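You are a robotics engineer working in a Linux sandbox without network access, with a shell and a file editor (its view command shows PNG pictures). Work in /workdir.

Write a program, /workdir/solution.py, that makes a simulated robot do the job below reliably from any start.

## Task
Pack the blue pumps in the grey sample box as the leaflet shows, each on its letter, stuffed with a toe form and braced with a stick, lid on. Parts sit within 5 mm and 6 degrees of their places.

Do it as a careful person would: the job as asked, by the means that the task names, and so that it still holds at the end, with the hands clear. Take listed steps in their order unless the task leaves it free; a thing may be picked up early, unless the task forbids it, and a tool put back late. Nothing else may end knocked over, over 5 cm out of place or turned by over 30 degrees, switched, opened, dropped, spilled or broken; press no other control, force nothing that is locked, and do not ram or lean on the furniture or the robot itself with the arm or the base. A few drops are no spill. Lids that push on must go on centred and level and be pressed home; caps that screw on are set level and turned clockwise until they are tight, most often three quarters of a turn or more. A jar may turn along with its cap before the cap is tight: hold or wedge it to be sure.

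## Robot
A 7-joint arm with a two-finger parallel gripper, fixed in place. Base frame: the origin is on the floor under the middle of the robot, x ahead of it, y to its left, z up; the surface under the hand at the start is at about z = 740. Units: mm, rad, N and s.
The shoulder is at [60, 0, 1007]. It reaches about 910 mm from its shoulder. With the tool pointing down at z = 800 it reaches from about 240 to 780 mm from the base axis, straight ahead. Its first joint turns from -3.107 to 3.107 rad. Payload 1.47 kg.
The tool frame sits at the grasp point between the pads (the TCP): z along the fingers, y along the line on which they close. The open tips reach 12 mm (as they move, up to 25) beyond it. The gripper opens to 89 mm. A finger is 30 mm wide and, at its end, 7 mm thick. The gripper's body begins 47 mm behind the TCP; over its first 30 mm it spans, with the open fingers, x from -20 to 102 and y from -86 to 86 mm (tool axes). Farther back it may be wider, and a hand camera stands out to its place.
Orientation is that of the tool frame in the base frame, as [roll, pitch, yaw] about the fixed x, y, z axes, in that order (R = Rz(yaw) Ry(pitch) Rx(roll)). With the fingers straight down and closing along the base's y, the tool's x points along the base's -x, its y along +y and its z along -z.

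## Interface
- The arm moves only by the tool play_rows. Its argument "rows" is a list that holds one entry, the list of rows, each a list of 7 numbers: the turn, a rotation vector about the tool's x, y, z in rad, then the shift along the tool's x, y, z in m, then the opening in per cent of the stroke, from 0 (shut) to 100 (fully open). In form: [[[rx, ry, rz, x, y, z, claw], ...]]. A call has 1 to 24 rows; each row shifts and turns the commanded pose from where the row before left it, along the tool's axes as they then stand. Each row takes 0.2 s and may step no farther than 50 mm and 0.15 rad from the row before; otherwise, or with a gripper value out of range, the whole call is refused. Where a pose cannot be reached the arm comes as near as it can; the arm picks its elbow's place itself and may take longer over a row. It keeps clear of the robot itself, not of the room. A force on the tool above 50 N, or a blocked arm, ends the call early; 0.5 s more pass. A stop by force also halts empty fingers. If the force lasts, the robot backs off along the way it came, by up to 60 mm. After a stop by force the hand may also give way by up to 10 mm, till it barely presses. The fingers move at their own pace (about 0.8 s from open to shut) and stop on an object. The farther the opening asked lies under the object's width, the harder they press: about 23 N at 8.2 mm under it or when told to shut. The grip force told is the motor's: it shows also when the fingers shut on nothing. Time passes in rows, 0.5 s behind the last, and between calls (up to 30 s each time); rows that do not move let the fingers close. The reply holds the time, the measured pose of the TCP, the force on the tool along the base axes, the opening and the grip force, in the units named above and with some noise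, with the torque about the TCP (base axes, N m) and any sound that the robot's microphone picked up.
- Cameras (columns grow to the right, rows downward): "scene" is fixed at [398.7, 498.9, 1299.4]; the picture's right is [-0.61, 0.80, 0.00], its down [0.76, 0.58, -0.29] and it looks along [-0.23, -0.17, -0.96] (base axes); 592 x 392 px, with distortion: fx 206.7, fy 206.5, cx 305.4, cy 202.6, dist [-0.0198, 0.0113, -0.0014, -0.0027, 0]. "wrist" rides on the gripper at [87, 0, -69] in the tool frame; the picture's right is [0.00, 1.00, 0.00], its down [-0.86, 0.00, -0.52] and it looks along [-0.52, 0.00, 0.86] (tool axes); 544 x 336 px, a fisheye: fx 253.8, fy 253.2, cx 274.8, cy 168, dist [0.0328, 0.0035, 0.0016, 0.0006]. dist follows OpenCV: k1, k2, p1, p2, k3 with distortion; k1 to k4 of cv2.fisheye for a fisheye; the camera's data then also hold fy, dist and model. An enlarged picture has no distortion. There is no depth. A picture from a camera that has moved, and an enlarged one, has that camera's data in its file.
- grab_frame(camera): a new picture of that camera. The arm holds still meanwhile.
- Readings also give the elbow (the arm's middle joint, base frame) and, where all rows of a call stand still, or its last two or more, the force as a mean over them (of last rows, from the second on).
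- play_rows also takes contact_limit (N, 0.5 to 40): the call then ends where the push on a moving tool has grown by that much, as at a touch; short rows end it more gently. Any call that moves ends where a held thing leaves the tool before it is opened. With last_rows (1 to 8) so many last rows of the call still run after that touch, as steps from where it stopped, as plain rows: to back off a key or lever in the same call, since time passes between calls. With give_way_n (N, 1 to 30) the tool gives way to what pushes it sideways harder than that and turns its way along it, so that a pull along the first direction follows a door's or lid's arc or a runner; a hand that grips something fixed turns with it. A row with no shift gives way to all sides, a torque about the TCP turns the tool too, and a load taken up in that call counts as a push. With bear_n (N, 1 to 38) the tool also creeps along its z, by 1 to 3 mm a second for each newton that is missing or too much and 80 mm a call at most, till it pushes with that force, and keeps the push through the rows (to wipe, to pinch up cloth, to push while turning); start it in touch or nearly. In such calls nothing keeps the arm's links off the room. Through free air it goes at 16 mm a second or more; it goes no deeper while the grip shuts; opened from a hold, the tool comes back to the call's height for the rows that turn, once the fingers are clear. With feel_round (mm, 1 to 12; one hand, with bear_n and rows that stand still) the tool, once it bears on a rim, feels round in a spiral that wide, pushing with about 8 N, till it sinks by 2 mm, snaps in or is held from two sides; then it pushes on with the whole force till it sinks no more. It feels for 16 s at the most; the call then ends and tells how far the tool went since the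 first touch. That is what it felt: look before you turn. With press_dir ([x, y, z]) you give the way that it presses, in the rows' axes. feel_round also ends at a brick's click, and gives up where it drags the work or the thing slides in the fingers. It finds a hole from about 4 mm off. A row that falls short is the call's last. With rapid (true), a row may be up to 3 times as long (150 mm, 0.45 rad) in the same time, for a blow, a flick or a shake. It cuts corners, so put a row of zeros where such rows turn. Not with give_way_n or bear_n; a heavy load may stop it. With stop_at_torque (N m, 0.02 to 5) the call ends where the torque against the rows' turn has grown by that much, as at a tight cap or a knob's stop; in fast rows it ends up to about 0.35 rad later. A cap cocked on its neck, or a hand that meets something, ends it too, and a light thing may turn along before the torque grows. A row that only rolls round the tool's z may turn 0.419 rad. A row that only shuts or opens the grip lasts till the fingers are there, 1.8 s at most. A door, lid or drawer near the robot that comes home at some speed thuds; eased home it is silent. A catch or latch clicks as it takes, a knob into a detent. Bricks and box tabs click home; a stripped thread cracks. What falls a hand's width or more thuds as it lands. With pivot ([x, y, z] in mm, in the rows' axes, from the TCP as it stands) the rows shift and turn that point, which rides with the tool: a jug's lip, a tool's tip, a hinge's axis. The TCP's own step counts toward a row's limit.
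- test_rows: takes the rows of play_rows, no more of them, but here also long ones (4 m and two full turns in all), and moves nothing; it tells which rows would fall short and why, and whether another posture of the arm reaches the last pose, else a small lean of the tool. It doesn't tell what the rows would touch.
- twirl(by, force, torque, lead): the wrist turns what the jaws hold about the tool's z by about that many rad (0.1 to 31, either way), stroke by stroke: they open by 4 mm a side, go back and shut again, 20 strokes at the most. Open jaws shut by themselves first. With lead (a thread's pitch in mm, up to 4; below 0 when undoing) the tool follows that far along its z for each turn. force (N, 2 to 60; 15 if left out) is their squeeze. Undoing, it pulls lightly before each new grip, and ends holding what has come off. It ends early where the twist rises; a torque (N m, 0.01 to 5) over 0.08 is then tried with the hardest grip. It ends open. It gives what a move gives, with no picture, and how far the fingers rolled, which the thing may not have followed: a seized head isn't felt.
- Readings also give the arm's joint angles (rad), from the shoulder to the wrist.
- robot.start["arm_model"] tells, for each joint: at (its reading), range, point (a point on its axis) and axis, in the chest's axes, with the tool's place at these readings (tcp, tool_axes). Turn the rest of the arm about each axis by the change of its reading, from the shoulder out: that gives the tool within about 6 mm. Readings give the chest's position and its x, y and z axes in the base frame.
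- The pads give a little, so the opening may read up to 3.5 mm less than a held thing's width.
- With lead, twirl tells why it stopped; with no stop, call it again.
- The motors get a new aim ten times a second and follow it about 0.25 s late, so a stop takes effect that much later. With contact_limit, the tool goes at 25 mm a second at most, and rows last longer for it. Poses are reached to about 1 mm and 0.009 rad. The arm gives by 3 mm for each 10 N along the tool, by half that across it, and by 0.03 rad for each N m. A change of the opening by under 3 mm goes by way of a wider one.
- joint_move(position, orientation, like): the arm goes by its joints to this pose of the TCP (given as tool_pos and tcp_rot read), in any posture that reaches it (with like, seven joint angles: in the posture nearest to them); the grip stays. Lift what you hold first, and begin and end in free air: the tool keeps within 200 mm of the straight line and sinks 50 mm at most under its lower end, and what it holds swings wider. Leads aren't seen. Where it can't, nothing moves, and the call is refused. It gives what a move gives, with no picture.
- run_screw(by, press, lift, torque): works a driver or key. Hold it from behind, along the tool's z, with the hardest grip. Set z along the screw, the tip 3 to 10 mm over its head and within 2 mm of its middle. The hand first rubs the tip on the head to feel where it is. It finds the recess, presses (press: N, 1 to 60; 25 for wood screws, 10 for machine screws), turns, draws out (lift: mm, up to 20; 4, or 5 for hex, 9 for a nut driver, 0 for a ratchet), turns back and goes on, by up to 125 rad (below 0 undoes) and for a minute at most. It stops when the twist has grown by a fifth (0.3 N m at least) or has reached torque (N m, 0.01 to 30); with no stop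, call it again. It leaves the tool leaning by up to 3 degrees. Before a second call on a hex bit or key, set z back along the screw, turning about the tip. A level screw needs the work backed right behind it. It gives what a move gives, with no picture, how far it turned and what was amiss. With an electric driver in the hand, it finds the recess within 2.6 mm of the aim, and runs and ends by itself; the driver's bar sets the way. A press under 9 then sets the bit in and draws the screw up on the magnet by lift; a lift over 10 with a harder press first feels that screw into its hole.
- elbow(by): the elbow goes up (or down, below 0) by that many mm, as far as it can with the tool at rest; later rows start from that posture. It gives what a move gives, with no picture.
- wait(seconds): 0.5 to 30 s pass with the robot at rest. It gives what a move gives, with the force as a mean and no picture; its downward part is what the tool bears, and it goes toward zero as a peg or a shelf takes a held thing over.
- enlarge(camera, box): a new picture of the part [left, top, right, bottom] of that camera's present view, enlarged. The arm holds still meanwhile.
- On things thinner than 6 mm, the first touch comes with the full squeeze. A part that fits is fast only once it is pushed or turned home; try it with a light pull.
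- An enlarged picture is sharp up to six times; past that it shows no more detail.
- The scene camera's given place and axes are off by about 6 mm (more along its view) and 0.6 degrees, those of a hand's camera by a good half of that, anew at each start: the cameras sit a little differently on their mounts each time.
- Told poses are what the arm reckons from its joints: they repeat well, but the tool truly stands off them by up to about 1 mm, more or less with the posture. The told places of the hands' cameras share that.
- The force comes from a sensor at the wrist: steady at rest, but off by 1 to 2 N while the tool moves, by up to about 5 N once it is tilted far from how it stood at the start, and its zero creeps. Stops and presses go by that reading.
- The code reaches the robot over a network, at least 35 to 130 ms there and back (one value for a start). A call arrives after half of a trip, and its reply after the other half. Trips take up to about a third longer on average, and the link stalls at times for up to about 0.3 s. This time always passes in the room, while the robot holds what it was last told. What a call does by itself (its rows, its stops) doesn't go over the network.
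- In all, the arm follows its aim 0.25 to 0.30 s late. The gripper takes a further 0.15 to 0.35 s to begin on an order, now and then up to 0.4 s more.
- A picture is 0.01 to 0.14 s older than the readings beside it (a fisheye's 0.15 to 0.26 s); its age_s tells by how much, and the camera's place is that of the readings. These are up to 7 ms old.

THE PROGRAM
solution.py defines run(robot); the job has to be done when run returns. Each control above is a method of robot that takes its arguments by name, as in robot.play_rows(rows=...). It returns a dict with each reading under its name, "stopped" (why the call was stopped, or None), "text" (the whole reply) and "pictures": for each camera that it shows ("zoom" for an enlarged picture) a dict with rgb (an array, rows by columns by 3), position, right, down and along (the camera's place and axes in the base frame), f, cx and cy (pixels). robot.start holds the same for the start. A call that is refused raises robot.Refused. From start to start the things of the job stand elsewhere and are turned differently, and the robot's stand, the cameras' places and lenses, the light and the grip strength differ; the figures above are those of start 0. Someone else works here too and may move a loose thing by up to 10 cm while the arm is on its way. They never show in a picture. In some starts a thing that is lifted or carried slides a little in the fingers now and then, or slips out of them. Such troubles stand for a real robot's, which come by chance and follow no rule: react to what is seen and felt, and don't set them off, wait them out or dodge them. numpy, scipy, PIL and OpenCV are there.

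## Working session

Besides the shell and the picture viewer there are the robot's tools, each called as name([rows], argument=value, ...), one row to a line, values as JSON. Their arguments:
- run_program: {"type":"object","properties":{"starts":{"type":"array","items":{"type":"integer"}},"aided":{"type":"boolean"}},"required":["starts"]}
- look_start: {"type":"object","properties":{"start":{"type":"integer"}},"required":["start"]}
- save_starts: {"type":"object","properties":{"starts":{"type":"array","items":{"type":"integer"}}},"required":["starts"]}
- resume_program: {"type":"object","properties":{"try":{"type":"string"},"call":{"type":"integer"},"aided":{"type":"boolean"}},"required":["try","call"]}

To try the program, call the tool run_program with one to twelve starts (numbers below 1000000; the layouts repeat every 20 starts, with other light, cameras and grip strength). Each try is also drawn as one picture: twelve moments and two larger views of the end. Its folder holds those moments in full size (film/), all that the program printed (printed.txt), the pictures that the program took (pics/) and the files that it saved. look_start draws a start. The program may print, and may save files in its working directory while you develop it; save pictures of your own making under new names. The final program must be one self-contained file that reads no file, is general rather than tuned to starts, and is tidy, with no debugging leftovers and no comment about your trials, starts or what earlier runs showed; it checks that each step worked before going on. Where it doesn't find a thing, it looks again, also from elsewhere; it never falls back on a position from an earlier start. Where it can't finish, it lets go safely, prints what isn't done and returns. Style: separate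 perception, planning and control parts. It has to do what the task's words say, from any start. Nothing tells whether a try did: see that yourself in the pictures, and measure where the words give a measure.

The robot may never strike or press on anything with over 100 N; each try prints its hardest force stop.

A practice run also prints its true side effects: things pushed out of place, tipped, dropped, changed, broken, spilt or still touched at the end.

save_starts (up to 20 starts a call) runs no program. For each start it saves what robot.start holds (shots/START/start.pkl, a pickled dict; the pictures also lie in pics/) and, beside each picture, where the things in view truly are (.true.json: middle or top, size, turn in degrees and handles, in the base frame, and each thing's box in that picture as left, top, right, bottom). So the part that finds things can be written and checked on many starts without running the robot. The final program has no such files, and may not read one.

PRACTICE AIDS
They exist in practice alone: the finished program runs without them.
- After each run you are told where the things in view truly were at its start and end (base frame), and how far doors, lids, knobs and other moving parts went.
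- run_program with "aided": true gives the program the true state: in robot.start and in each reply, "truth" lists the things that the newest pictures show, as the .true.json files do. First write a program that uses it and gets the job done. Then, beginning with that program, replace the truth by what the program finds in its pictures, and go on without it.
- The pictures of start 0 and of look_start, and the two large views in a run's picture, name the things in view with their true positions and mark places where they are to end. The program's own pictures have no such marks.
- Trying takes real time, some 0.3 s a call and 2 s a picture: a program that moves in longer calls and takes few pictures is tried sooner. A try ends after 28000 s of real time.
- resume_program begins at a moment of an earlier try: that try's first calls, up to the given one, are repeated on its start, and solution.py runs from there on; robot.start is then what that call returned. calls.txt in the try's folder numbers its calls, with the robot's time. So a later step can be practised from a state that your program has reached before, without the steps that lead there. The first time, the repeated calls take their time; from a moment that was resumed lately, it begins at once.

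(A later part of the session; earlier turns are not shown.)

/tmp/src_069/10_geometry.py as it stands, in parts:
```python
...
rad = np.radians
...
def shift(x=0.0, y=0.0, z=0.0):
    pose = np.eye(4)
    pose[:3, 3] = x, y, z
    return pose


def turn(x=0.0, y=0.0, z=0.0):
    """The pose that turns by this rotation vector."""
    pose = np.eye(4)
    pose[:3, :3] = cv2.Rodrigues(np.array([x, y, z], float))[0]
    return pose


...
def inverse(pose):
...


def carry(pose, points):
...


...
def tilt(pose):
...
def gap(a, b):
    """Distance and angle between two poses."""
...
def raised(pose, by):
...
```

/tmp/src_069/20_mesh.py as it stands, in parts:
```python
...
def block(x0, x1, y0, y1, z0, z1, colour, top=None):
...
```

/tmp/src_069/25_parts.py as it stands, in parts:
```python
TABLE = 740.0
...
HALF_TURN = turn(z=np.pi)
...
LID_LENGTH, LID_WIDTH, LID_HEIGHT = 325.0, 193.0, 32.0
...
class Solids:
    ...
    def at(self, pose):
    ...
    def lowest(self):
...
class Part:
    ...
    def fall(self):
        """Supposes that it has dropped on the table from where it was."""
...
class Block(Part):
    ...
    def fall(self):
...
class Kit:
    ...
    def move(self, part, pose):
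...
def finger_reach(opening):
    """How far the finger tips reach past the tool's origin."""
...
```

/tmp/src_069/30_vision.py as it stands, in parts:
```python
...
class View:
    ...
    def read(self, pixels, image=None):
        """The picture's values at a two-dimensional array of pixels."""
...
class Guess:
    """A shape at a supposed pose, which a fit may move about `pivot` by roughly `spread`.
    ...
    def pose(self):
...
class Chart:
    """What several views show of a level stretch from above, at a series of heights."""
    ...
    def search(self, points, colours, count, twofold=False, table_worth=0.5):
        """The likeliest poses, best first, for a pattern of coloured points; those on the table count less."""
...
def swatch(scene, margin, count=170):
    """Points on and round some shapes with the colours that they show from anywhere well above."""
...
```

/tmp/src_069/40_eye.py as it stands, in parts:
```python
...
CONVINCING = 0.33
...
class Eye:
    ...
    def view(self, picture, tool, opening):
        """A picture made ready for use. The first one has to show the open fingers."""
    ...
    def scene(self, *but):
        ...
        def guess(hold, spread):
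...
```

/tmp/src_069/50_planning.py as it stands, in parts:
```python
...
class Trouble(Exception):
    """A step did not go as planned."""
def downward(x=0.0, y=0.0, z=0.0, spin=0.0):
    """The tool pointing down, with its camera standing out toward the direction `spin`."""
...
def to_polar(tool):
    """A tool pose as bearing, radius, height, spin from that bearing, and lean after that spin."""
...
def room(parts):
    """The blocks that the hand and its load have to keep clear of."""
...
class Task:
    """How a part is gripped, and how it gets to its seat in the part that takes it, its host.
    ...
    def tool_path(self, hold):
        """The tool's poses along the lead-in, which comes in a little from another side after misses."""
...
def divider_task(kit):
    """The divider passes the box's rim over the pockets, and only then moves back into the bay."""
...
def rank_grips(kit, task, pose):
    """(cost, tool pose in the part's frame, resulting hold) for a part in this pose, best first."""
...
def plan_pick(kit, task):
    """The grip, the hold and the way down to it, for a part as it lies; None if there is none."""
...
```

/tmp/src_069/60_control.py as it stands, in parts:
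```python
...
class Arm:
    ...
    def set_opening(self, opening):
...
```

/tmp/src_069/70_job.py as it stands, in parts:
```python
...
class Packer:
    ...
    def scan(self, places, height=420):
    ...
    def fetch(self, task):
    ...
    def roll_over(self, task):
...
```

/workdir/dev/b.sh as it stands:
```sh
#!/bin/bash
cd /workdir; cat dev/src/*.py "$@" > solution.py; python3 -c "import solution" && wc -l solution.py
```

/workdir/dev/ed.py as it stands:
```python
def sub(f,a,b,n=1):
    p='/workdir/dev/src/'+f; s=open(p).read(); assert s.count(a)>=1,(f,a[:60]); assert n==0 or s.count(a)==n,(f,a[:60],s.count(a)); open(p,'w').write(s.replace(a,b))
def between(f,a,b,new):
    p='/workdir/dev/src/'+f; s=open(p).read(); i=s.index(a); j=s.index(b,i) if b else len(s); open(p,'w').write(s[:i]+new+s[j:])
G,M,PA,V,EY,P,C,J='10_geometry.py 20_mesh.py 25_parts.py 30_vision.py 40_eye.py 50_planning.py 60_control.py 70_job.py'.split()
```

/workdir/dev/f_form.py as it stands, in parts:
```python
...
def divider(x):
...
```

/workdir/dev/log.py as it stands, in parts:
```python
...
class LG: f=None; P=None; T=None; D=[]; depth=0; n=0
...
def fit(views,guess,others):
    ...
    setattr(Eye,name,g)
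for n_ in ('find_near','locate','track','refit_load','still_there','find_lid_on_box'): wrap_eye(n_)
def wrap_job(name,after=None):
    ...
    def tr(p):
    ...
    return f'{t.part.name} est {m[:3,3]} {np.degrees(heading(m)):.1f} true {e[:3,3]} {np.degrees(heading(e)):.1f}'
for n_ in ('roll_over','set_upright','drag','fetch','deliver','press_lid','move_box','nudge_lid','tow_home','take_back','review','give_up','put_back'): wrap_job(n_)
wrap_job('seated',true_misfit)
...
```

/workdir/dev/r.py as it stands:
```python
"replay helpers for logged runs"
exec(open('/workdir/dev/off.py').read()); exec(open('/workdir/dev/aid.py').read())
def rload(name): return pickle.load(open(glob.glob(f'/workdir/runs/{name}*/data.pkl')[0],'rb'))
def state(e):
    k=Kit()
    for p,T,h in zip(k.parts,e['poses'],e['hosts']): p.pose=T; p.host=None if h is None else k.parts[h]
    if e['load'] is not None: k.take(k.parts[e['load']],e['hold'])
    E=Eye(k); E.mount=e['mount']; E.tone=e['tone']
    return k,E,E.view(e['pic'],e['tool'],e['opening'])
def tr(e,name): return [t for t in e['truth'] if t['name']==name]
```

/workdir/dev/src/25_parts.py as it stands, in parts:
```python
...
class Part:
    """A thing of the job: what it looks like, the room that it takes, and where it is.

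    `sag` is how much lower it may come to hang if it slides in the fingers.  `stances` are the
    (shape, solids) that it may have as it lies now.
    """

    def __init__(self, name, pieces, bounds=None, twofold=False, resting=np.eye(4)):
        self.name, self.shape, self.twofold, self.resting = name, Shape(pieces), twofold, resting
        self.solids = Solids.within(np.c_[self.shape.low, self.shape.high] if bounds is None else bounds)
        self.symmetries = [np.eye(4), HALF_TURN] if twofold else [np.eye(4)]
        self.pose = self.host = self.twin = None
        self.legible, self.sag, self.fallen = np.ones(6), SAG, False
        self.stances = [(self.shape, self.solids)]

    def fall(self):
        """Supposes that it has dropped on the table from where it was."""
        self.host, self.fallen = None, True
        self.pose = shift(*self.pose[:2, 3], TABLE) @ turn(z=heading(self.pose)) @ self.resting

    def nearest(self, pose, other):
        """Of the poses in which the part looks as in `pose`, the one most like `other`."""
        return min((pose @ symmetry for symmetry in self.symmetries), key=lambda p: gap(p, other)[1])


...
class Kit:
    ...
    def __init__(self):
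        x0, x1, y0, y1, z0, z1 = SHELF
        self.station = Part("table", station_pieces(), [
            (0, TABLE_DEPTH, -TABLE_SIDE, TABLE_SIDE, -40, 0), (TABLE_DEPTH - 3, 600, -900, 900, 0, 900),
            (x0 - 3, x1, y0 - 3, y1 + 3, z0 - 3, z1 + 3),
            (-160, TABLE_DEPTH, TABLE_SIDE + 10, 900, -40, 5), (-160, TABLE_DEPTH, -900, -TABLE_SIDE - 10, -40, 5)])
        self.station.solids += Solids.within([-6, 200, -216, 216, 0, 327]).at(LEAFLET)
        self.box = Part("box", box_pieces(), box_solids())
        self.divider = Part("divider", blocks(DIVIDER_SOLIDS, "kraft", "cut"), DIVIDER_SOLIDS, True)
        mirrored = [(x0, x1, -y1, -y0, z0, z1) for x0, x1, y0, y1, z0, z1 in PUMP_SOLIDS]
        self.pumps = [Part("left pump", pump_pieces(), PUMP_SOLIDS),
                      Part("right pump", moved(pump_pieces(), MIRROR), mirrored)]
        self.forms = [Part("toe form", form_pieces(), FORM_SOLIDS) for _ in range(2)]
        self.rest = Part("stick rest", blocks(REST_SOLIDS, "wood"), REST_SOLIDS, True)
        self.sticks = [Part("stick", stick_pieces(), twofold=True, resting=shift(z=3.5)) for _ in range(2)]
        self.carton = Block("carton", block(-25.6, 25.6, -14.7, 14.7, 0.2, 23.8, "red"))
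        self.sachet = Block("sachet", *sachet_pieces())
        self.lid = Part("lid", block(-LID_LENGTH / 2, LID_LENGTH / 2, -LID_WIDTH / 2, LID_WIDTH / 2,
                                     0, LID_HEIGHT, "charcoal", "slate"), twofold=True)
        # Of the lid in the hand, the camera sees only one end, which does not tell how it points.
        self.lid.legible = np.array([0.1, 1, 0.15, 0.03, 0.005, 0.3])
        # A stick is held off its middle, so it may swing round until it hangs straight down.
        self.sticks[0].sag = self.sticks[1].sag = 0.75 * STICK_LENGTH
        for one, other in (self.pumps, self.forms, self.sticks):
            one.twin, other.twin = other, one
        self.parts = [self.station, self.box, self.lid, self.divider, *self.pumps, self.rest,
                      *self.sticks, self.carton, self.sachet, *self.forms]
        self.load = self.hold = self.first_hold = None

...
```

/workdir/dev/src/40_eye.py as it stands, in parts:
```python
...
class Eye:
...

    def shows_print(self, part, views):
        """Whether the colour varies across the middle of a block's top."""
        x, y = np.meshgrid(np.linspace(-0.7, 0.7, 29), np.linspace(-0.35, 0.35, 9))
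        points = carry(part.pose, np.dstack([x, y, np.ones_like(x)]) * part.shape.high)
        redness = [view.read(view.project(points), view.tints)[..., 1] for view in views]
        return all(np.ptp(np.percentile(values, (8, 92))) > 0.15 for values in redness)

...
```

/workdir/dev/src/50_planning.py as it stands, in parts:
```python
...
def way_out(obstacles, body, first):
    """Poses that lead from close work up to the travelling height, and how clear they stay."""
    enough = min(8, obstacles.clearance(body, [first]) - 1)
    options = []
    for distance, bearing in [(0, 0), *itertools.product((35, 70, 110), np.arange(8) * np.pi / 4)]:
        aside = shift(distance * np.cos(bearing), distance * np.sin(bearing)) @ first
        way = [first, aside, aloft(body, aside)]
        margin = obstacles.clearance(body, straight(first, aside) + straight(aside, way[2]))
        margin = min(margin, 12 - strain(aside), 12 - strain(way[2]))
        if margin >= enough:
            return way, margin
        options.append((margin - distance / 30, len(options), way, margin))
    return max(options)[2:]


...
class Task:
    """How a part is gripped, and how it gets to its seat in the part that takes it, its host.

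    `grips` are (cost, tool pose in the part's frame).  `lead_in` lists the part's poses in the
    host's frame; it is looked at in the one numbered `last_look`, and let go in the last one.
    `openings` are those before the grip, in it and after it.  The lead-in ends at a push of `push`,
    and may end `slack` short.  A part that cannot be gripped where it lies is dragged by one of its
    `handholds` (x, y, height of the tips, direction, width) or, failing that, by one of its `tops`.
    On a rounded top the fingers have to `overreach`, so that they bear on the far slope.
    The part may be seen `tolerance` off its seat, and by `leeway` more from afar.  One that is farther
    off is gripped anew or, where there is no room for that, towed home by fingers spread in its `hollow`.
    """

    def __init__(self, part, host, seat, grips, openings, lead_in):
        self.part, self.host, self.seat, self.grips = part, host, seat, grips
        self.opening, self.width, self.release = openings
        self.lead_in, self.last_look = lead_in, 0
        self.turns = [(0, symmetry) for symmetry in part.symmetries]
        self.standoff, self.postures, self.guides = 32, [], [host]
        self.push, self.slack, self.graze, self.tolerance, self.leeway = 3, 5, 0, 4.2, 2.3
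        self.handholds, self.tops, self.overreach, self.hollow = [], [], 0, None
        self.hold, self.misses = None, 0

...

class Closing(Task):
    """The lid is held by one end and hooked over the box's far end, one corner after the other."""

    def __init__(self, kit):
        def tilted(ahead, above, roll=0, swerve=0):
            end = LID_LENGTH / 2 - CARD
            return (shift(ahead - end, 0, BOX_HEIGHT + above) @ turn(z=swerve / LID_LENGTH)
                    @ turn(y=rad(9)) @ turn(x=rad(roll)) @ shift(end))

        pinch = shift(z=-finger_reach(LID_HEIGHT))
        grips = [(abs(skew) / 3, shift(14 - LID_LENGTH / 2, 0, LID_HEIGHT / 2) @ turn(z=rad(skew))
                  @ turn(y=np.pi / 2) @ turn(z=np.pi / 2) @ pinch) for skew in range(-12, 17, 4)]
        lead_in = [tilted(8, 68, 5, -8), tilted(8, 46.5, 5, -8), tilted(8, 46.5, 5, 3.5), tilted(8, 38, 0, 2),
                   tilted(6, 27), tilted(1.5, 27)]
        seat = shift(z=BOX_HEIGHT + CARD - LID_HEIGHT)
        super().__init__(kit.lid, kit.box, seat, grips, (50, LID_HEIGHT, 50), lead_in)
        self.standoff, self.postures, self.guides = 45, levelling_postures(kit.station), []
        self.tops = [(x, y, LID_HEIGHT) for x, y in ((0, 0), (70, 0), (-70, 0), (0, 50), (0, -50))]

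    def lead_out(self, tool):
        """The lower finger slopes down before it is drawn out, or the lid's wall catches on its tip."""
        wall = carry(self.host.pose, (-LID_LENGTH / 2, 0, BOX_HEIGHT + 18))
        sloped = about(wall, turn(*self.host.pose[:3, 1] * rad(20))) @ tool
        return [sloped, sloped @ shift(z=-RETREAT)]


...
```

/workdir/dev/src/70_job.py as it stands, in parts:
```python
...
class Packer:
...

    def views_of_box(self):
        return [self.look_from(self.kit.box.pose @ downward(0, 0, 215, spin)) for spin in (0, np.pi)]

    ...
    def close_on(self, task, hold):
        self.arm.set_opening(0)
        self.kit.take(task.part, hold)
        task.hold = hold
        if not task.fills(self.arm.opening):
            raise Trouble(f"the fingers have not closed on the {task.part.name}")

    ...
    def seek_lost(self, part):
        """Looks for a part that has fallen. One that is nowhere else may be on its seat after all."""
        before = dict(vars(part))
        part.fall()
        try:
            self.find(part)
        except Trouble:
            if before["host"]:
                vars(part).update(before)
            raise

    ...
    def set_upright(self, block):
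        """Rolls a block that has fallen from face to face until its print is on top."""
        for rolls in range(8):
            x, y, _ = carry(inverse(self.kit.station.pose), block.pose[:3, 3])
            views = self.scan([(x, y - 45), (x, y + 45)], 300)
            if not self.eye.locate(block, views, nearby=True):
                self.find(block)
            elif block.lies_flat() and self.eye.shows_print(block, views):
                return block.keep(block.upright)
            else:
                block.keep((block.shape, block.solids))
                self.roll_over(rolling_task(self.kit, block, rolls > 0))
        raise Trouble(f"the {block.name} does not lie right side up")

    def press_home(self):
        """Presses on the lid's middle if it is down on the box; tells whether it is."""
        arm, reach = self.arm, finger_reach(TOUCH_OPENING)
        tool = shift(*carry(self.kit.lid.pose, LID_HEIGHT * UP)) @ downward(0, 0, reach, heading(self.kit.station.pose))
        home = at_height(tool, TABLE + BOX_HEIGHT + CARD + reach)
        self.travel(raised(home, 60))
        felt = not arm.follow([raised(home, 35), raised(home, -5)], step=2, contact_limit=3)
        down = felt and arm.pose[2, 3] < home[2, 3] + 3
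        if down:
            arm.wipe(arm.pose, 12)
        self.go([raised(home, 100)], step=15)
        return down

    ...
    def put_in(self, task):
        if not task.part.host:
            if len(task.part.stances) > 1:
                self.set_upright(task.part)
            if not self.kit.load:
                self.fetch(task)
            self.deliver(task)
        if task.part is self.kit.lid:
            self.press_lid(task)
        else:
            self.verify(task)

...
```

```bash
cd /workdir; python3 - <<'E'
exec(open('dev/ed.py').read())
sub(PA,'''    (shape, solids) that it may have as it lies now.
''','''    (shape, solids) that it may have as it lies now.  `tumbles` are rough ways in which a long part
    may land, as roll and pitch in degrees and the height of its middle.
''')
sub(PA,'self.stances = [(self.shape, self.solids)]\n\n    def fall','self.stances, self.tumbles = [(self.shape, self.solids)], []\n\n    def fall')
sub(PA,'''        for one, other in (self.pumps''','''        self.divider.tumbles = [(0, 0, 37), (0, 0, 67), (0, 14, 68), (90, 0, 15), (90, 0, 47), (90, 25, 60),
                                (90, -25, 60), (90, 0, 95)]
        for pump in self.pumps:
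            pump.tumbles = [(0, 0, 43), (0, 15, 70), (0, -15, 70), (0, 0, 105), (70, 0, 38), (-70, 0, 38)]
        for one, other in (self.pumps''')
sub(EY,'''    def shows_print(''','''    def find_tumbled(self, part, views):
        """Searches round its last place for a part that may have landed askew; tells whether it has."""
        shape, others, cell = part.shape, self.scene(part), 6
        chart = Chart(views, shift(*part.pose[:2, 3], TABLE), (560, 560), cell)

        def fitted(pose):
            return fit(views, Guess(shape, pose, (8, 8, 10, 0.1, 0.1, 0.08), shift(*carry(pose, shape.middle))), others)

        guesses = []
        for roll, pitch, height in part.tumbles:
            attitude = shift(z=height) @ turn(y=rad(pitch)) @ turn(x=rad(roll)) @ shift(*-shape.middle)
            spots = chart.search(*swatch([(shape, attitude)], cell), 3, table_worth=0)
            guesses += [fitted(spot @ attitude) for spot in spots]
        taken = room([twin for twin in [part.twin] if twin])
        best = fitted(max(guesses, key=lambda guess: guess.merit * np.sqrt(guess.seen)).pose)
        askew = best.merit > CONVINCING + 0.1 and (tilt(best.pose) > rad(6) or best.pose[2, 3] > TABLE + 8)
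        if askew:
            self.kit.move(part, best.pose)
        return askew

    def shows_print(''')
sub(EY,'''        taken = room([twin for twin in [part.twin] if twin])
''','''        if part.twin:
            guesses = [guess for guess in guesses if gap(guess.pose, part.twin.pose)[0] > 35] or guesses
''')
sub(P,'''        self.opening, self.width, self.release = openings
''','''        self.opening, self.width, self.release = openings
        self.clasp = 0
''')
sub(P,'''    `openings` are those before the grip, in it and after it.  The lead-in ends at a push of `push`,
    and may end `slack` short.  A part''','''    `openings` are those before the grip, in it and after it, and `clasp` is the one asked for in it.
    The lead-in ends at a push of `push`, and may end `slack` short.  A part''')
sub(P,'''class Closing(Task):''','''def righting_tasks(kit):
    """Ways to bring the fallen divider on to the lid: upright by a flange, or else on its side by its edges."""
    part, top = kit.divider, shift(z=LID_HEIGHT)

    def task(seat, grips, openings):
        grips = [(cost, symmetry @ grip @ turn(z=spin)) for cost, grip in grips for symmetry in part.symmetries
                 for spin in (0, np.pi)]
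        task = Task(part, kit.lid, seat, grips, openings, [raised(seat, 25), raised(seat, -1)])
        task.guides, task.slack = [], 26
        return task

    flange = [(abs(lean - 45) / 4, shift(128.2, -17, 54) @ turn(x=rad(lean)) @ downward(0, 0, 24.5, np.pi / 2))
              for lean in (30, 45, 60)]
    edges = [(abs(x) / 10 + abs(lean) / 5, shift(x, 0, 35) @ turn(x=-np.pi / 2) @ turn(y=rad(lean))
              @ downward(0, 0, finger_reach(70) - 14)) for x in range(-60, 61, 30) for lean in (-25, 0, 25)]
    laying = task(top @ shift(z=14.5) @ turn(y=rad(-5.8)) @ turn(x=np.pi / 2) @ shift(z=-35), edges, (84, 70, 80))
    laying.clasp = 65.5
    return task(top, flange, (20, 2.6, 16)), laying


class Closing(Task):''')
sub(P,'''    options = []
    for (cost, grip), (extra, turned) in itertools.product(task.grips, task.turns):
        tool = pose @ turned @ grip
''','''    options = []
    for (cost, grip), (extra, turned) in itertools.product(task.grips, task.turns):
        tool = pose @ turned @ grip
        extra += abs(to_polar(tool)[3] - to_polar(task.tool_path(inverse(grip))[0])[3]) / 3
''')
sub(J,'''        self.arm.set_opening(0)
        self.kit.take''','''        self.arm.set_opening(task.clasp)
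        self.kit.take''')
sub(J,'''        part.fall()
        try:
''','''        part.fall()
        if part.tumbles and self.eye.find_tumbled(part, self.views_over(part, 380)):
            return
        try:
''')
sub(J,'''            x, y, _ = carry(inverse(self.kit.station.pose), block.pose[:3, 3])
            views = self.scan([(x, y - 45), (x, y + 45)], 300)
''','''            views = self.views_over(block, 300)
''')
sub(J,'''    def views_of_box(self):''','''    def views_over(self, part, height):
        x, y, _ = carry(inverse(self.kit.station.pose), part.pose[:3, 3])
        return self.scan([(x, y + side * 0.15 * height) for side in (-1, 1)], height)

    def views_of_box(self):''')
sub(J,'''    def press_home(self):''','''    def stand_up(self, divider):
        for _ in range(4):
            standing, laying = righting_tasks(self.kit)
            self.roll_over(standing if plan_pick(self.kit, standing) else laying)
            if tilt(divider.pose) < rad(45):
                return
        raise Trouble("the divider does not stand")

    def press_home(self):''')
sub(J,'''            if not self.kit.load:
                self.fetch(task)
''','''            if task.part is self.kit.divider and tilt(task.part.pose) > rad(45):
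                self.stand_up(task.part)
            if not self.kit.load:
                self.fetch(task)
''')
E
sed -i "s/for n_ in ('find_near',/for n_ in ('find_tumbled','find_near',/; s/'roll_over','set_upright'/'roll_over','stand_up','set_upright'/" dev/log.py
dev/b.sh; export OMP_NUM_THREADS=1 OPENBLAS_NUM_THREADS=1; cat > /tmp/a.py <<'E'
exec(open('dev/r.py').read())
import time
def show(k,t,tag):
    p=plan_pick(k,t)
    if not p: print('   ',tag,None); return
    c=rank_grips(k,t,t.part.pose)[0][0]
    a=to_polar(t.part.pose@p[0]); b=to_polar(t.tool_path(p[1])[-1])
    print('   ',tag,round(c,1),np.degrees(a[[0,3,4,5]]).round(),a[1:3].round(),'->',np.degrees(b[[0,3,4,5]]).round(),b[1:3].round())
for name in ('066_start209','070_start217'):
    D=rload(name); k,E,_=state(D[12]); part=k.divider; print(tr(D[10],'box divider')[0]['centre'])
    views=[E.view(D[i]['pic'],D[i]['tool'],D[i]['opening']) for i in (10,11)]
    part.fall(); print(E.find_tumbled(part,views),carry(part.pose,part.shape.middle))
    st,la=righting_tasks(k); show(k,st,'stand'); show(k,la,'lay')
    print('lowest',part.solids.at(k.lid.pose@la.seat).lowest(), (part.solids.at(k.lid.pose@la.seat).frames[:,2,3]))
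for f in sorted(glob.glob('runs/070*/'))[:8]:
    D=rload(f[5:-1]); k,E,_=state(D[7]); part=k.divider; st,la=righting_tasks(k); print(f)
    for s in (np.eye(4),HALF_TURN):
        part.pose=k.lid.pose@s@la.seat; show(k,st,'stand')
    part.pose=k.lid.pose@st.seat; show(k,divider_task(k),'fetch')
E
python3 /tmp/a.py
```

```text
2422 solution.py
[528.0, 160.0, 802.0]
True [528.2 159.  800.7]
    stand None
    lay 3.8 [ 22.  90.  -0. -27.] [494. 818.] -> [ 43. -40.  -0.  -6.] [637. 793.]
lowest 771.7658484779585 [786.5 785.  788. ]
[335.0, 391.0, 802.0]
True [336.2 390.6 800.8]
    stand None
    lay 3.8 [ 58. 101.   0. -27.] [473. 818.] -> [ 84. -37.  -0.  -6.] [623. 793.]
lowest 771.7658484779585 [786.5 785.  788. ]
runs/070_start214/
    stand 6.6 [  89. -130.    6.   45.] [465. 808.] -> [  95. -138.   -0.  -45.] [517. 842.]
    stand None
    fetch 0.3 [ 81. -33.   0.   0.] [631. 844.] -> [ 49. -93.   0.   0.] [468. 814.]
runs/070_start215/
    stand None
    stand 6.6 [  88. -131.    6.   45.] [420. 808.] -> [  94. -140.   -0.  -45.] [473. 842.]
    fetch 0.3 [ 78. -34.   0.   0.] [584. 844.] -> [ 46. -91.   0.   0.] [468. 814.]
runs/070_start216/
    stand None
    stand 6.6 [  45. -138.    6.   45.] [411. 808.] -> [  50. -146.   -0.  -45.] [469. 842.]
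    fetch 0.3 [ 33. -39.   0.   0.] [566. 844.] -> [ -2. -88.   0.   0.] [445. 814.]
runs/070_start217/
    stand 10.4 [  92. -133.    6.   45.] [478. 808.] -> [  97. -140.   -0.  -45.] [532. 842.]
    stand None
    fetch 0.3 [ 83. -36.   0.   0.] [640. 844.] -> [ 47. -88.   0.   0.] [488. 814.]
runs/070_start218/
    stand 6.6 [  91. -130.    6.   45.] [458. 808.] -> [  96. -138.   -0.  -45.] [510. 842.]
    stand None
    fetch 0.3 [ 82. -34.   0.   0.] [623. 844.] -> [ 48. -91.  -0.  -0.] [482. 814.]
runs/070_start219/
    stand 6.6 [  46. -135.    6.   45.] [434. 808.] -> [  51. -143.   -0.  -45.] [490. 842.]
    stand None
    fetch 0.3 [ 35. -37.   0.   0.] [593. 844.] -> [ -3. -91.   0.   0.] [461. 814.]
runs/070_start220/
    stand 6.6 [  90. -134.    6.   45.] [459. 808.] -> [  96. -142.    0.  -45.] [514. 842.]
    stand None
    fetch 0.3 [ 81. -37.   0.   0.] [618. 844.] -> [ 49. -94.   0.   0.] [493. 814.]
runs/070_start221/
    stand 6.6 [  43. -127.    6.   45.] [424. 808.] -> [  49. -136.    0.  -45.] [474. 842.]
    stand None
    fetch 0.3 [ 34. -31.   0.   0.] [593. 844.] -> [ -4. -86.   0.   0.] [463. 814.]
```

```bash
cd /workdir; wc -l dev/src/*.py; cat dev/src/70_job.py
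```

```text
    90 dev/src/10_geometry.py
    86 dev/src/20_mesh.py
   360 dev/src/25_parts.py
   483 dev/src/30_vision.py
   236 dev/src/40_eye.py
   557 dev/src/50_planning.py
   100 dev/src/60_control.py
   510 dev/src/70_job.py
  2422 total
# ======================================================================================
# The job
# ======================================================================================

ATTEMPTS = 7
SURVEYS = [[(250, 310), (190, 0), (250, -310)], [(150, -380), (240, -170), (240, 170), (150, 380)]]


class Packer:
    """Carries out the leaflet's steps and checks each of them."""

    def __init__(self, robot):
        self.arm, self.kit = Arm(robot), Kit()
        self.eye, self.ways_back, self.doubted = Eye(self.kit), {}, {}

    # Moving

    def body(self):
        body = hand(self.arm.opening)
        return body + self.kit.load.solids.at(self.kit.hold) if self.kit.load else body

    def go(self, poses, **manner):
        if not self.arm.follow(poses, **manner):
            raise Trouble(self.arm.stopped)

    def creep(self, poses):
        self.go(poses, step=6, contact_limit=6)

    def rise(self, *ignored):
        kit, body, here = self.kit, self.body(), self.arm.pose
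        around = room(kit.known(kit.load, *ignored))
        way = kit.load and way_inward(kit.station, around, body, here) or way_out(around, body, here)[0]
        self.creep(way)
        return way

    def pass_over(self, goal):
        """Goes over the table to near the goal."""
        load = self.kit.load
        first, *way = route(self.kit.station, self.body(), self.arm.pose, goal, load.sag if load else 0)
        self.creep([first])
        self.go(way, step=22 if load else 48)
        self.arm.raise_elbow()

    def unwind(self, goal):
        """Rights the shoulder if it has wound round too far to reach the goal; tells whether it did."""
        pose = unwinding_pose(goal)
        if pose is None or self.kit.load or not self.arm.wound_up():
            return False
        self.pass_over(pose)
        self.arm.swing(pose, upright_posture(pose))
        return True

    def untangle(self):
        """Takes the arm by its joints into its usual posture, high up and near the robot."""
        bearing, _, _, *attitude = to_polar(self.arm.pose)
        with contextlib.suppress(Trouble):
            self.pass_over(from_polar([bearing, 330, TABLE + 320, *attitude]))
        if self.arm.pose[2, 3] > TABLE + 190:
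            pose = from_polar([bearing, 340, TABLE + 340, 0, 0, -rad(31)])
            self.arm.swing(pose, upright_posture(pose))

    def travel(self, goal):
        if self.arm.tangled() and not self.kit.load:
            self.untangle()
        self.unwind(goal)
        self.pass_over(goal)
        if self.unwind(goal):
            self.pass_over(goal)
        self.creep([goal])

    # Looking

    def look(self):
        picture = self.arm.picture()
        if self.kit.load:
            self.kit.move(self.kit.load, self.arm.pose @ self.kit.hold)
        return self.eye.view(picture, self.arm.pose, self.arm.opening)

    def look_from(self, pose):
        self.travel(pose)
        return self.look()

    def scan(self, places, height=420):
        station = self.kit.station
        return [self.look_from(lookout(station, carry(station.pose, (x, y, 0)), height)) for x, y in places]

    def find_table(self):
        """Looks to either side until the table's edges show; returns the views."""
        start, views = to_polar(self.arm.pose)[0], []
        for bearing in np.clip(start + np.array([0, -0.4, 0.4, -0.8, 0.8, -1.4, 1.4]), -2.0, 1.7):
            pose = overhead(carry(shift(*SHOULDER[:2]) @ turn(z=bearing), (440, 0, 0)), 440)
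            with contextlib.suppress(Trouble):
                self.arm.swing(pose, upright_posture(pose))
                views.append(self.look())
                if self.eye.find_table(views):
                    return views
        raise Trouble("the table is not to be seen")

    def survey(self):
        """Finds all the things, and how the camera sits on the hand."""
        kit, eye = self.kit, self.eye
        views = self.find_table() + self.scan(SURVEYS[0])
        for part in kit.parts[1:]:
            eye.locate(part, views)
            if part is kit.lid:
                eye.balance(views)
        for part in kit.parts:
            if part.pose is None:
                self.find(part)
        eye.tell_pumps_apart(views)
        eye.calibrate(views + self.views_of_box())

    def look_round(self):
        """Finds anew the things that lie loose on the table."""
        views = self.scan(SURVEYS[0])
        for part in self.kit.loose():
            self.eye.locate(part, views)

    def views_over(self, part, height):
        x, y, _ = carry(inverse(self.kit.station.pose), part.pose[:3, 3])
        return self.scan([(x, y + side * 0.15 * height) for side in (-1, 1)], height)

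    def views_of_box(self):
        return [self.look_from(self.kit.box.pose @ downward(0, 0, 215, spin)) for spin in (0, np.pi)]

    def inspect_box(self):
        """Views of the box from two sides, after its pose was refitted to them."""
        box = self.kit.box
        before, views = box.pose, self.views_of_box()
        self.find(box, views[-1])
        if gap(before, box.pose)[0] > 25:
            views = self.views_of_box()
        self.eye.track(box, views)
        return views

    def find(self, part, view=None):
        """Looks for a part in the view at hand, then from above its last place, then everywhere."""
        if part.pose is not None:
            if view and self.eye.locate(part, [view], nearby=True):
                return
            above = raised(self.arm.pose, 130) if self.kit.load else lookout(self.kit.station, part.pose[:3, 3], 380)
            if self.eye.locate(part, [self.look_from(above)], nearby=True):
                return
        for places in () if self.kit.load else SURVEYS:
            if self.eye.locate(part, self.scan(places)):
                return
        raise Trouble(f"the {part.name} is not to be seen")

    def confirm(self, part):
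        """Checks from here that a part and its neighbours are still where the plan has them."""
        planned, here, view = part.pose, self.arm.pose, self.look()
        self.find(part, view)
        distance, angle = gap(planned, part.pose)
        if distance > 9 or angle > rad(9) or gap(here, self.arm.pose)[0] > 3:
            raise Trouble(f"the {part.name} is not where it was")
        for other in self.eye.missed(view, self.kit.loose(part)):
            before = other.pose
            if self.eye.locate(other, [view], nearby=True) and gap(before, other.pose)[0] > 9:
                self.find(other)
                raise Trouble(f"the {other.name} is not where it was")
        return view

    def vouch_for(self, things, view):
        """Whether a close view shows one of these things, or the first was found again where it was doubted."""
        part = things[0]
        found_again = part in self.doubted and gap(self.doubted[part], part.pose)[0] < 4
        return found_again or any(self.eye.still_there(thing, view) for thing in things)

    # Handling

    def come_down(self, part, way, opening):
        """Follows a way down to a part, looking before and after; returns how far off the plan was."""
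        planned = part.pose
        self.arm.set_opening(opening)
        self.travel(way[0])
        self.confirm(part)
        self.creep([part.pose @ inverse(planned) @ pose for pose in way])
        if not self.vouch_for([part, *self.kit.riders(part)], self.look()):
            self.doubted[part] = part.pose
            raise Trouble(f"the {part.name} is not under the hand")
        return part.pose @ inverse(planned)

    def stroke(self, part, tool, slide, hover):
        """Feels for a part's top with the finger tips, and slides them along while they bear on it."""
        self.creep([raised(tool, hover)])
        if self.arm.follow([raised(tool, -11)], step=2, contact_limit=3):
            raise Trouble(f"the {part.name} is not felt")
        self.arm.wipe(slide @ self.arm.pose, 4)

    def drag(self, part, way, tool, opening, slide):
        """Slides a part, in a pinch or under the finger tips, to where it can be gripped."""
        arm = self.arm
        tool = self.come_down(part, way, opening) @ tool
        if opening == TOUCH_OPENING:
            self.stroke(part, tool, slide, 5)
        else:
            self.creep([tool @ shift(z=-DRAG_STANDOFF), tool])
            arm.set_opening(opening - PINCH_ROOM - 6)
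            arm.follow([raised(tool, 3), raised(slide @ tool, 3), slide @ tool], step=6, contact_limit=10)
            arm.set_opening(opening)
            self.go([arm.pose @ shift(z=-DRAG_STANDOFF)], step=6)
        part.pose = slide @ part.pose
        self.rise()
        self.find(part)

    def move_box(self, pinch, move):
        """Takes the box by its wall, and turns or shifts it a little."""
        arm, box = self.arm, self.kit.box
        pinch = self.come_down(box, [raised(pinch, 45), raised(pinch, 30)], 18) @ pinch
        self.creep([pinch])
        arm.set_opening(0)
        if 1 < arm.opening < 4:
            self.go(straight(arm.pose, move @ arm.pose), step=4)
            self.kit.move(box, move @ box.pose)
        arm.set_opening(18)
        self.go([raised(arm.pose, 110)], step=12)
        self.find(box, self.look())

    def make_room(self, task):
        """Slides a part, or else the box, until the part can be gripped; returns the plan for that grip."""
        for tries_left in reversed(range(5)):
            if plan := plan_pick(self.kit, task):
                return plan
            if not tries_left:
                raise Trouble(f"the {task.part.name} does not slide")
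            if plan := plan_drag(self.kit, task):
                self.drag(task.part, *plan)
            elif plan := plan_box_move(self.kit, task):
                self.move_box(*plan)
            else:
                self.look_round()
                raise Trouble(f"the {task.part.name} cannot be gripped where it lies")

    def fetch(self, task):
        arm, part = self.arm, task.part
        grip, hold, way = self.make_room(task)
        if len(task.postures) and arm.pose[2, 2] < -0.3:
            self.find(part)
            for posture in task.postures:
                arm.swing(arm.pose_at(posture), posture)
        self.come_down(part, way, task.opening)
        tool = part.pose @ grip
        self.creep([tool @ shift(z=-task.standoff), tool])
        self.ways_back[part] = [*way, tool]
        self.close_on(task, hold)
        self.creep([raised(arm.pose, 16)])
        self.ways_back[part] = [*self.rise()[::-1], tool]

    def put_back(self):
        """Sets down what the hand holds where it was taken from."""
        kit, arm, way = self.kit, self.arm, self.ways_back[self.kit.load]
        self.travel(way[0])
        arm.follow(way, step=4, contact_limit=5)
        arm.set_opening(arm.opening + 14)
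        kit.put(None, way[-1] @ kit.first_hold)
        self.go([arm.pose @ shift(z=-RETREAT)], step=5)
        self.rise()

    def close_on(self, task, hold):
        self.arm.set_opening(task.clasp)
        self.kit.take(task.part, hold)
        task.hold = hold
        if not task.fills(self.arm.opening):
            raise Trouble(f"the fingers have not closed on the {task.part.name}")

    def sight_load(self, task, view):
        """Refits the load; tells whether it is seen."""
        seen = self.eye.refit_load(view)
        if task.needs_new_grip(self.kit.hold):
            raise Trouble(f"the {task.part.name} does not sit well in the fingers")
        return seen

    def sight_seat(self, task, view):
        """Refits the load and what guides it."""
        if not self.sight_load(task, view) and task.misses < 4:
            task.misses += 1
            raise Trouble(f"the {task.part.name} is not seen in the hand")
        for guide in task.guides:
            self.eye.track(guide, [view])
        if task.part is self.kit.lid and not self.vouch_for([task.host], view):
            doubted = task.host.pose
            self.find(task.host)
            self.doubted[task.host] = doubted
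            raise Trouble("the box is not where it was")

    def deliver(self, task):
        kit, arm = self.kit, self.arm
        if task.part not in kit.sticks:  # A stick hardly shows against the table.
            self.sight_load(task, self.look())
        self.travel(raised(aloft(self.body(), task.tool_path(kit.hold)[0]), task.part.sag - SAG))
        self.sight_seat(task, self.confirm(kit.box) if task.guides else self.look())
        path = task.tool_path(kit.hold)
        self.creep([aloft(self.body(), path[0]), *path[:task.last_look + 1]])
        self.sight_seat(task, self.look())
        path = task.tool_path(kit.hold)[task.last_look:]
        arm.follow(path, step=2, contact_limit=task.push)
        if gap(arm.pose, path[-1])[0] > task.slack:
            self.go([pose for pose in path[:0:-1] if pose[2, 3] > arm.pose[2, 3]] + path[:1], step=4)
            task.misses += 1
            raise Trouble(f"the {task.part.name} does not go in")
        arm.set_opening(task.release)
        kit.put(task.host, task.host.pose @ task.seat)
        self.go(task.lead_out(arm.pose), step=5)
        self.rise()

    def take_back(self, task):
        """Grips a part that sits badly as it was let go, and draws it out the way it went in."""
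        seat = task.host.pose @ task.seat
        tool = seat @ task.misfit() @ inverse(seat) @ task.tool_path(task.hold)[-1]
        way = [*task.lead_out(tool), tool]
        self.arm.set_opening(task.release + 3)
        self.travel(aloft(self.body(), way[0]))
        if not self.arm.follow(way, step=4, contact_limit=5) and gap(self.arm.pose, tool)[0] > 4:
            raise Trouble(f"the {task.part.name} cannot be reached")
        self.close_on(task, task.hold)
        self.go(task.tool_path(task.hold)[-2::-1], step=4)

    def tow_home(self, task):
        part, arm, seat = task.part, self.arm, task.host.pose @ task.seat
        tool, goal = part.pose @ task.hollow, seat @ task.hollow
        arm.set_opening(TOUCH_OPENING)
        self.travel(aloft(self.body(), tool))
        self.creep([tool])
        arm.set_opening(27)
        arm.follow([raised(tool, 3), raised(goal, 3), goal], step=2, contact_limit=10)
        arm.set_opening(TOUCH_OPENING)
        self.kit.move(part, arm.pose @ inverse(task.hollow))
        self.go([raised(arm.pose, RETREAT)], step=6)
        self.rise()

    def seated(self, task, views):
        return self.eye.track(task.part, views, SEATED) and task.in_place()

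    def verify(self, task):
        """Makes sure that a part is in its place; if it is not, sets about putting it right."""
        kit, part = self.kit, task.part
        if self.seated(task, [self.look()]):
            return
        self.arm.set_opening(task.release)
        views = [*self.inspect_box(), self.look_from(aloft(self.body(), task.tool_path(task.hold)[-1]))]
        if task.host is not kit.box:
            self.eye.track(task.host, views)
        if not self.eye.find_near(part, task.host.pose @ task.seat, views):
            self.seek_lost(part)
            raise Trouble(f"the {part.name} is not in the box")
        if task.in_place():
            return
        # What is still a little off after it was put right may just be hard to see.
        task.tolerance += 0.5
        if not kit.braced(part):
            (self.take_back if task.hollow is None else self.tow_home)(task)
        raise Trouble(f"the {part.name} sits badly")

    def seek_lost(self, part):
        """Looks for a part that has fallen. One that is nowhere else may be on its seat after all."""
        before = dict(vars(part))
        part.fall()
        if part.tumbles and self.eye.find_tumbled(part, self.views_over(part, 380)):
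            return
        try:
            self.find(part)
        except Trouble:
            if before["host"]:
                vars(part).update(before)
            raise

    def roll_over(self, task):
        try:
            self.fetch(task)
            self.deliver(task)
        except Trouble as trouble:
            print(f"Once more: {trouble}.")
            self.back_off(task)
        if self.kit.load:
            self.put_back()
        self.seek_lost(task.part)

    def set_upright(self, block):
        """Rolls a block that has fallen from face to face until its print is on top."""
        for rolls in range(8):
            views = self.views_over(block, 300)
            if not self.eye.locate(block, views, nearby=True):
                self.find(block)
            elif block.lies_flat() and self.eye.shows_print(block, views):
                return block.keep(block.upright)
            else:
                block.keep((block.shape, block.solids))
                self.roll_over(rolling_task(self.kit, block, rolls > 0))
        raise Trouble(f"the {block.name} does not lie right side up")

    def stand_up(self, divider):
        for _ in range(4):
            standing, laying = righting_tasks(self.kit)
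            self.roll_over(standing if plan_pick(self.kit, standing) else laying)
            if tilt(divider.pose) < rad(45):
                return
        raise Trouble("the divider does not stand")

    def press_home(self):
        """Presses on the lid's middle if it is down on the box; tells whether it is."""
        arm, reach = self.arm, finger_reach(TOUCH_OPENING)
        tool = shift(*carry(self.kit.lid.pose, LID_HEIGHT * UP)) @ downward(0, 0, reach, heading(self.kit.station.pose))
        home = at_height(tool, TABLE + BOX_HEIGHT + CARD + reach)
        self.travel(raised(home, 60))
        felt = not arm.follow([raised(home, 35), raised(home, -5)], step=2, contact_limit=3)
        down = felt and arm.pose[2, 3] < home[2, 3] + 3
        if down:
            arm.wipe(arm.pose, 12)
        self.go([raised(home, 100)], step=15)
        return down

    def nudge_lid(self, across, stroke):
        start, end, from_top = plan_nudge(self.kit, across, stroke)
        self.travel(raised(start, 60))
        if from_top:
            self.stroke(self.kit.lid, start, end @ inverse(start), 12)
        else:
            self.creep([start])
            self.arm.follow([end], step=2, contact_limit=8)
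            self.go([start], step=8)
        self.go([raised(start, 60)], step=12)

    def press_lid(self, task):
        """Nudges the lid off the box's rim if it rides there, and presses it home."""
        kit = self.kit
        self.arm.set_opening(TOUCH_OPENING)
        for nudge in (0, 7), (0, 7), (1, 5), (-1, 10), (0, 10), (1, 12):
            if not self.eye.find_lid_on_box(self.look_from(lookout(kit.station, kit.box.pose[:3, 3], 400))):
                self.seek_lost(kit.lid)
                raise Trouble("the lid is not on the box")
            if kit.lid.pose[2, 3] < TABLE + task.seat[2, 3] + 7 and self.press_home():
                return
            self.nudge_lid(*nudge)
        raise Trouble("the lid does not go down")

    def back_off(self, task):
        """Gets clear after a trouble; looks for a load that is lost, and puts back one that sits badly."""
        kit, arm = self.kit, self.arm
        lost = kit.load is not None and not task.fills(arm.opening)
        if lost:
            arm.set_opening(max(task.release, arm.opening + 6))
            pose = arm.pose @ kit.hold
            over_seat = np.linalg.norm((pose - task.host.pose @ task.seat)[:2, 3]) < 60
            kit.put(task.host if over_seat else None, pose)
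        self.rise(*[task.part] * lost)
        if lost and not task.part.host:
            self.seek_lost(task.part)
        if kit.load and task.needs_new_grip(kit.hold):
            task.misses += 1
            self.put_back()

    def insist(self, step, task):
        for attempt in range(ATTEMPTS):
            try:
                if attempt:
                    self.back_off(task)
                return step(task)
            except Trouble as trouble:
                print(f"Once more: {trouble}.")
        raise Trouble(f"the {task.part.name} is not packed")

    def put_in(self, task):
        if not task.part.host:
            if len(task.part.stances) > 1:
                self.set_upright(task.part)
            if task.part is self.kit.divider and tilt(task.part.pose) > rad(45):
                self.stand_up(task.part)
            if not self.kit.load:
                self.fetch(task)
            self.deliver(task)
        if task.part is self.kit.lid:
            self.press_lid(task)
        else:
            self.verify(task)

    def review(self, tasks):
        """Checks from afar, before the lid hides them, that the parts in the box have not been upset."""
        views = self.inspect_box()
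        for task in dict.fromkeys(tasks):
            task.tolerance += task.leeway
            if not self.seated(task, views):
                self.insist(self.put_in, task)

    def pack(self):
        self.survey()
        *fillings, closing = packing_order(self.kit)
        for task in fillings:
            if task.part is self.kit.carton:
                # The lid goes out over the table's edge now, as that also makes room behind it.
                self.insist(self.make_room, closing)
            self.insist(self.put_in, task)
        self.review(fillings)
        self.insist(self.put_in, closing)

    def give_up(self):
        self.rise()
        if self.kit.load:
            self.put_back()


def run(robot):
    packer = Packer(robot)
    try:
        packer.pack()
    except Trouble as trouble:
        kit = packer.kit
        left = [part.name for part in kit.parts[2:] if not part.host and part is not kit.rest]
        print(f"Not done: {trouble}. Still out of the box: {', '.join(left) or 'nothing'}.")
        with contextlib.suppress(Trouble):
            packer.give_up()
```

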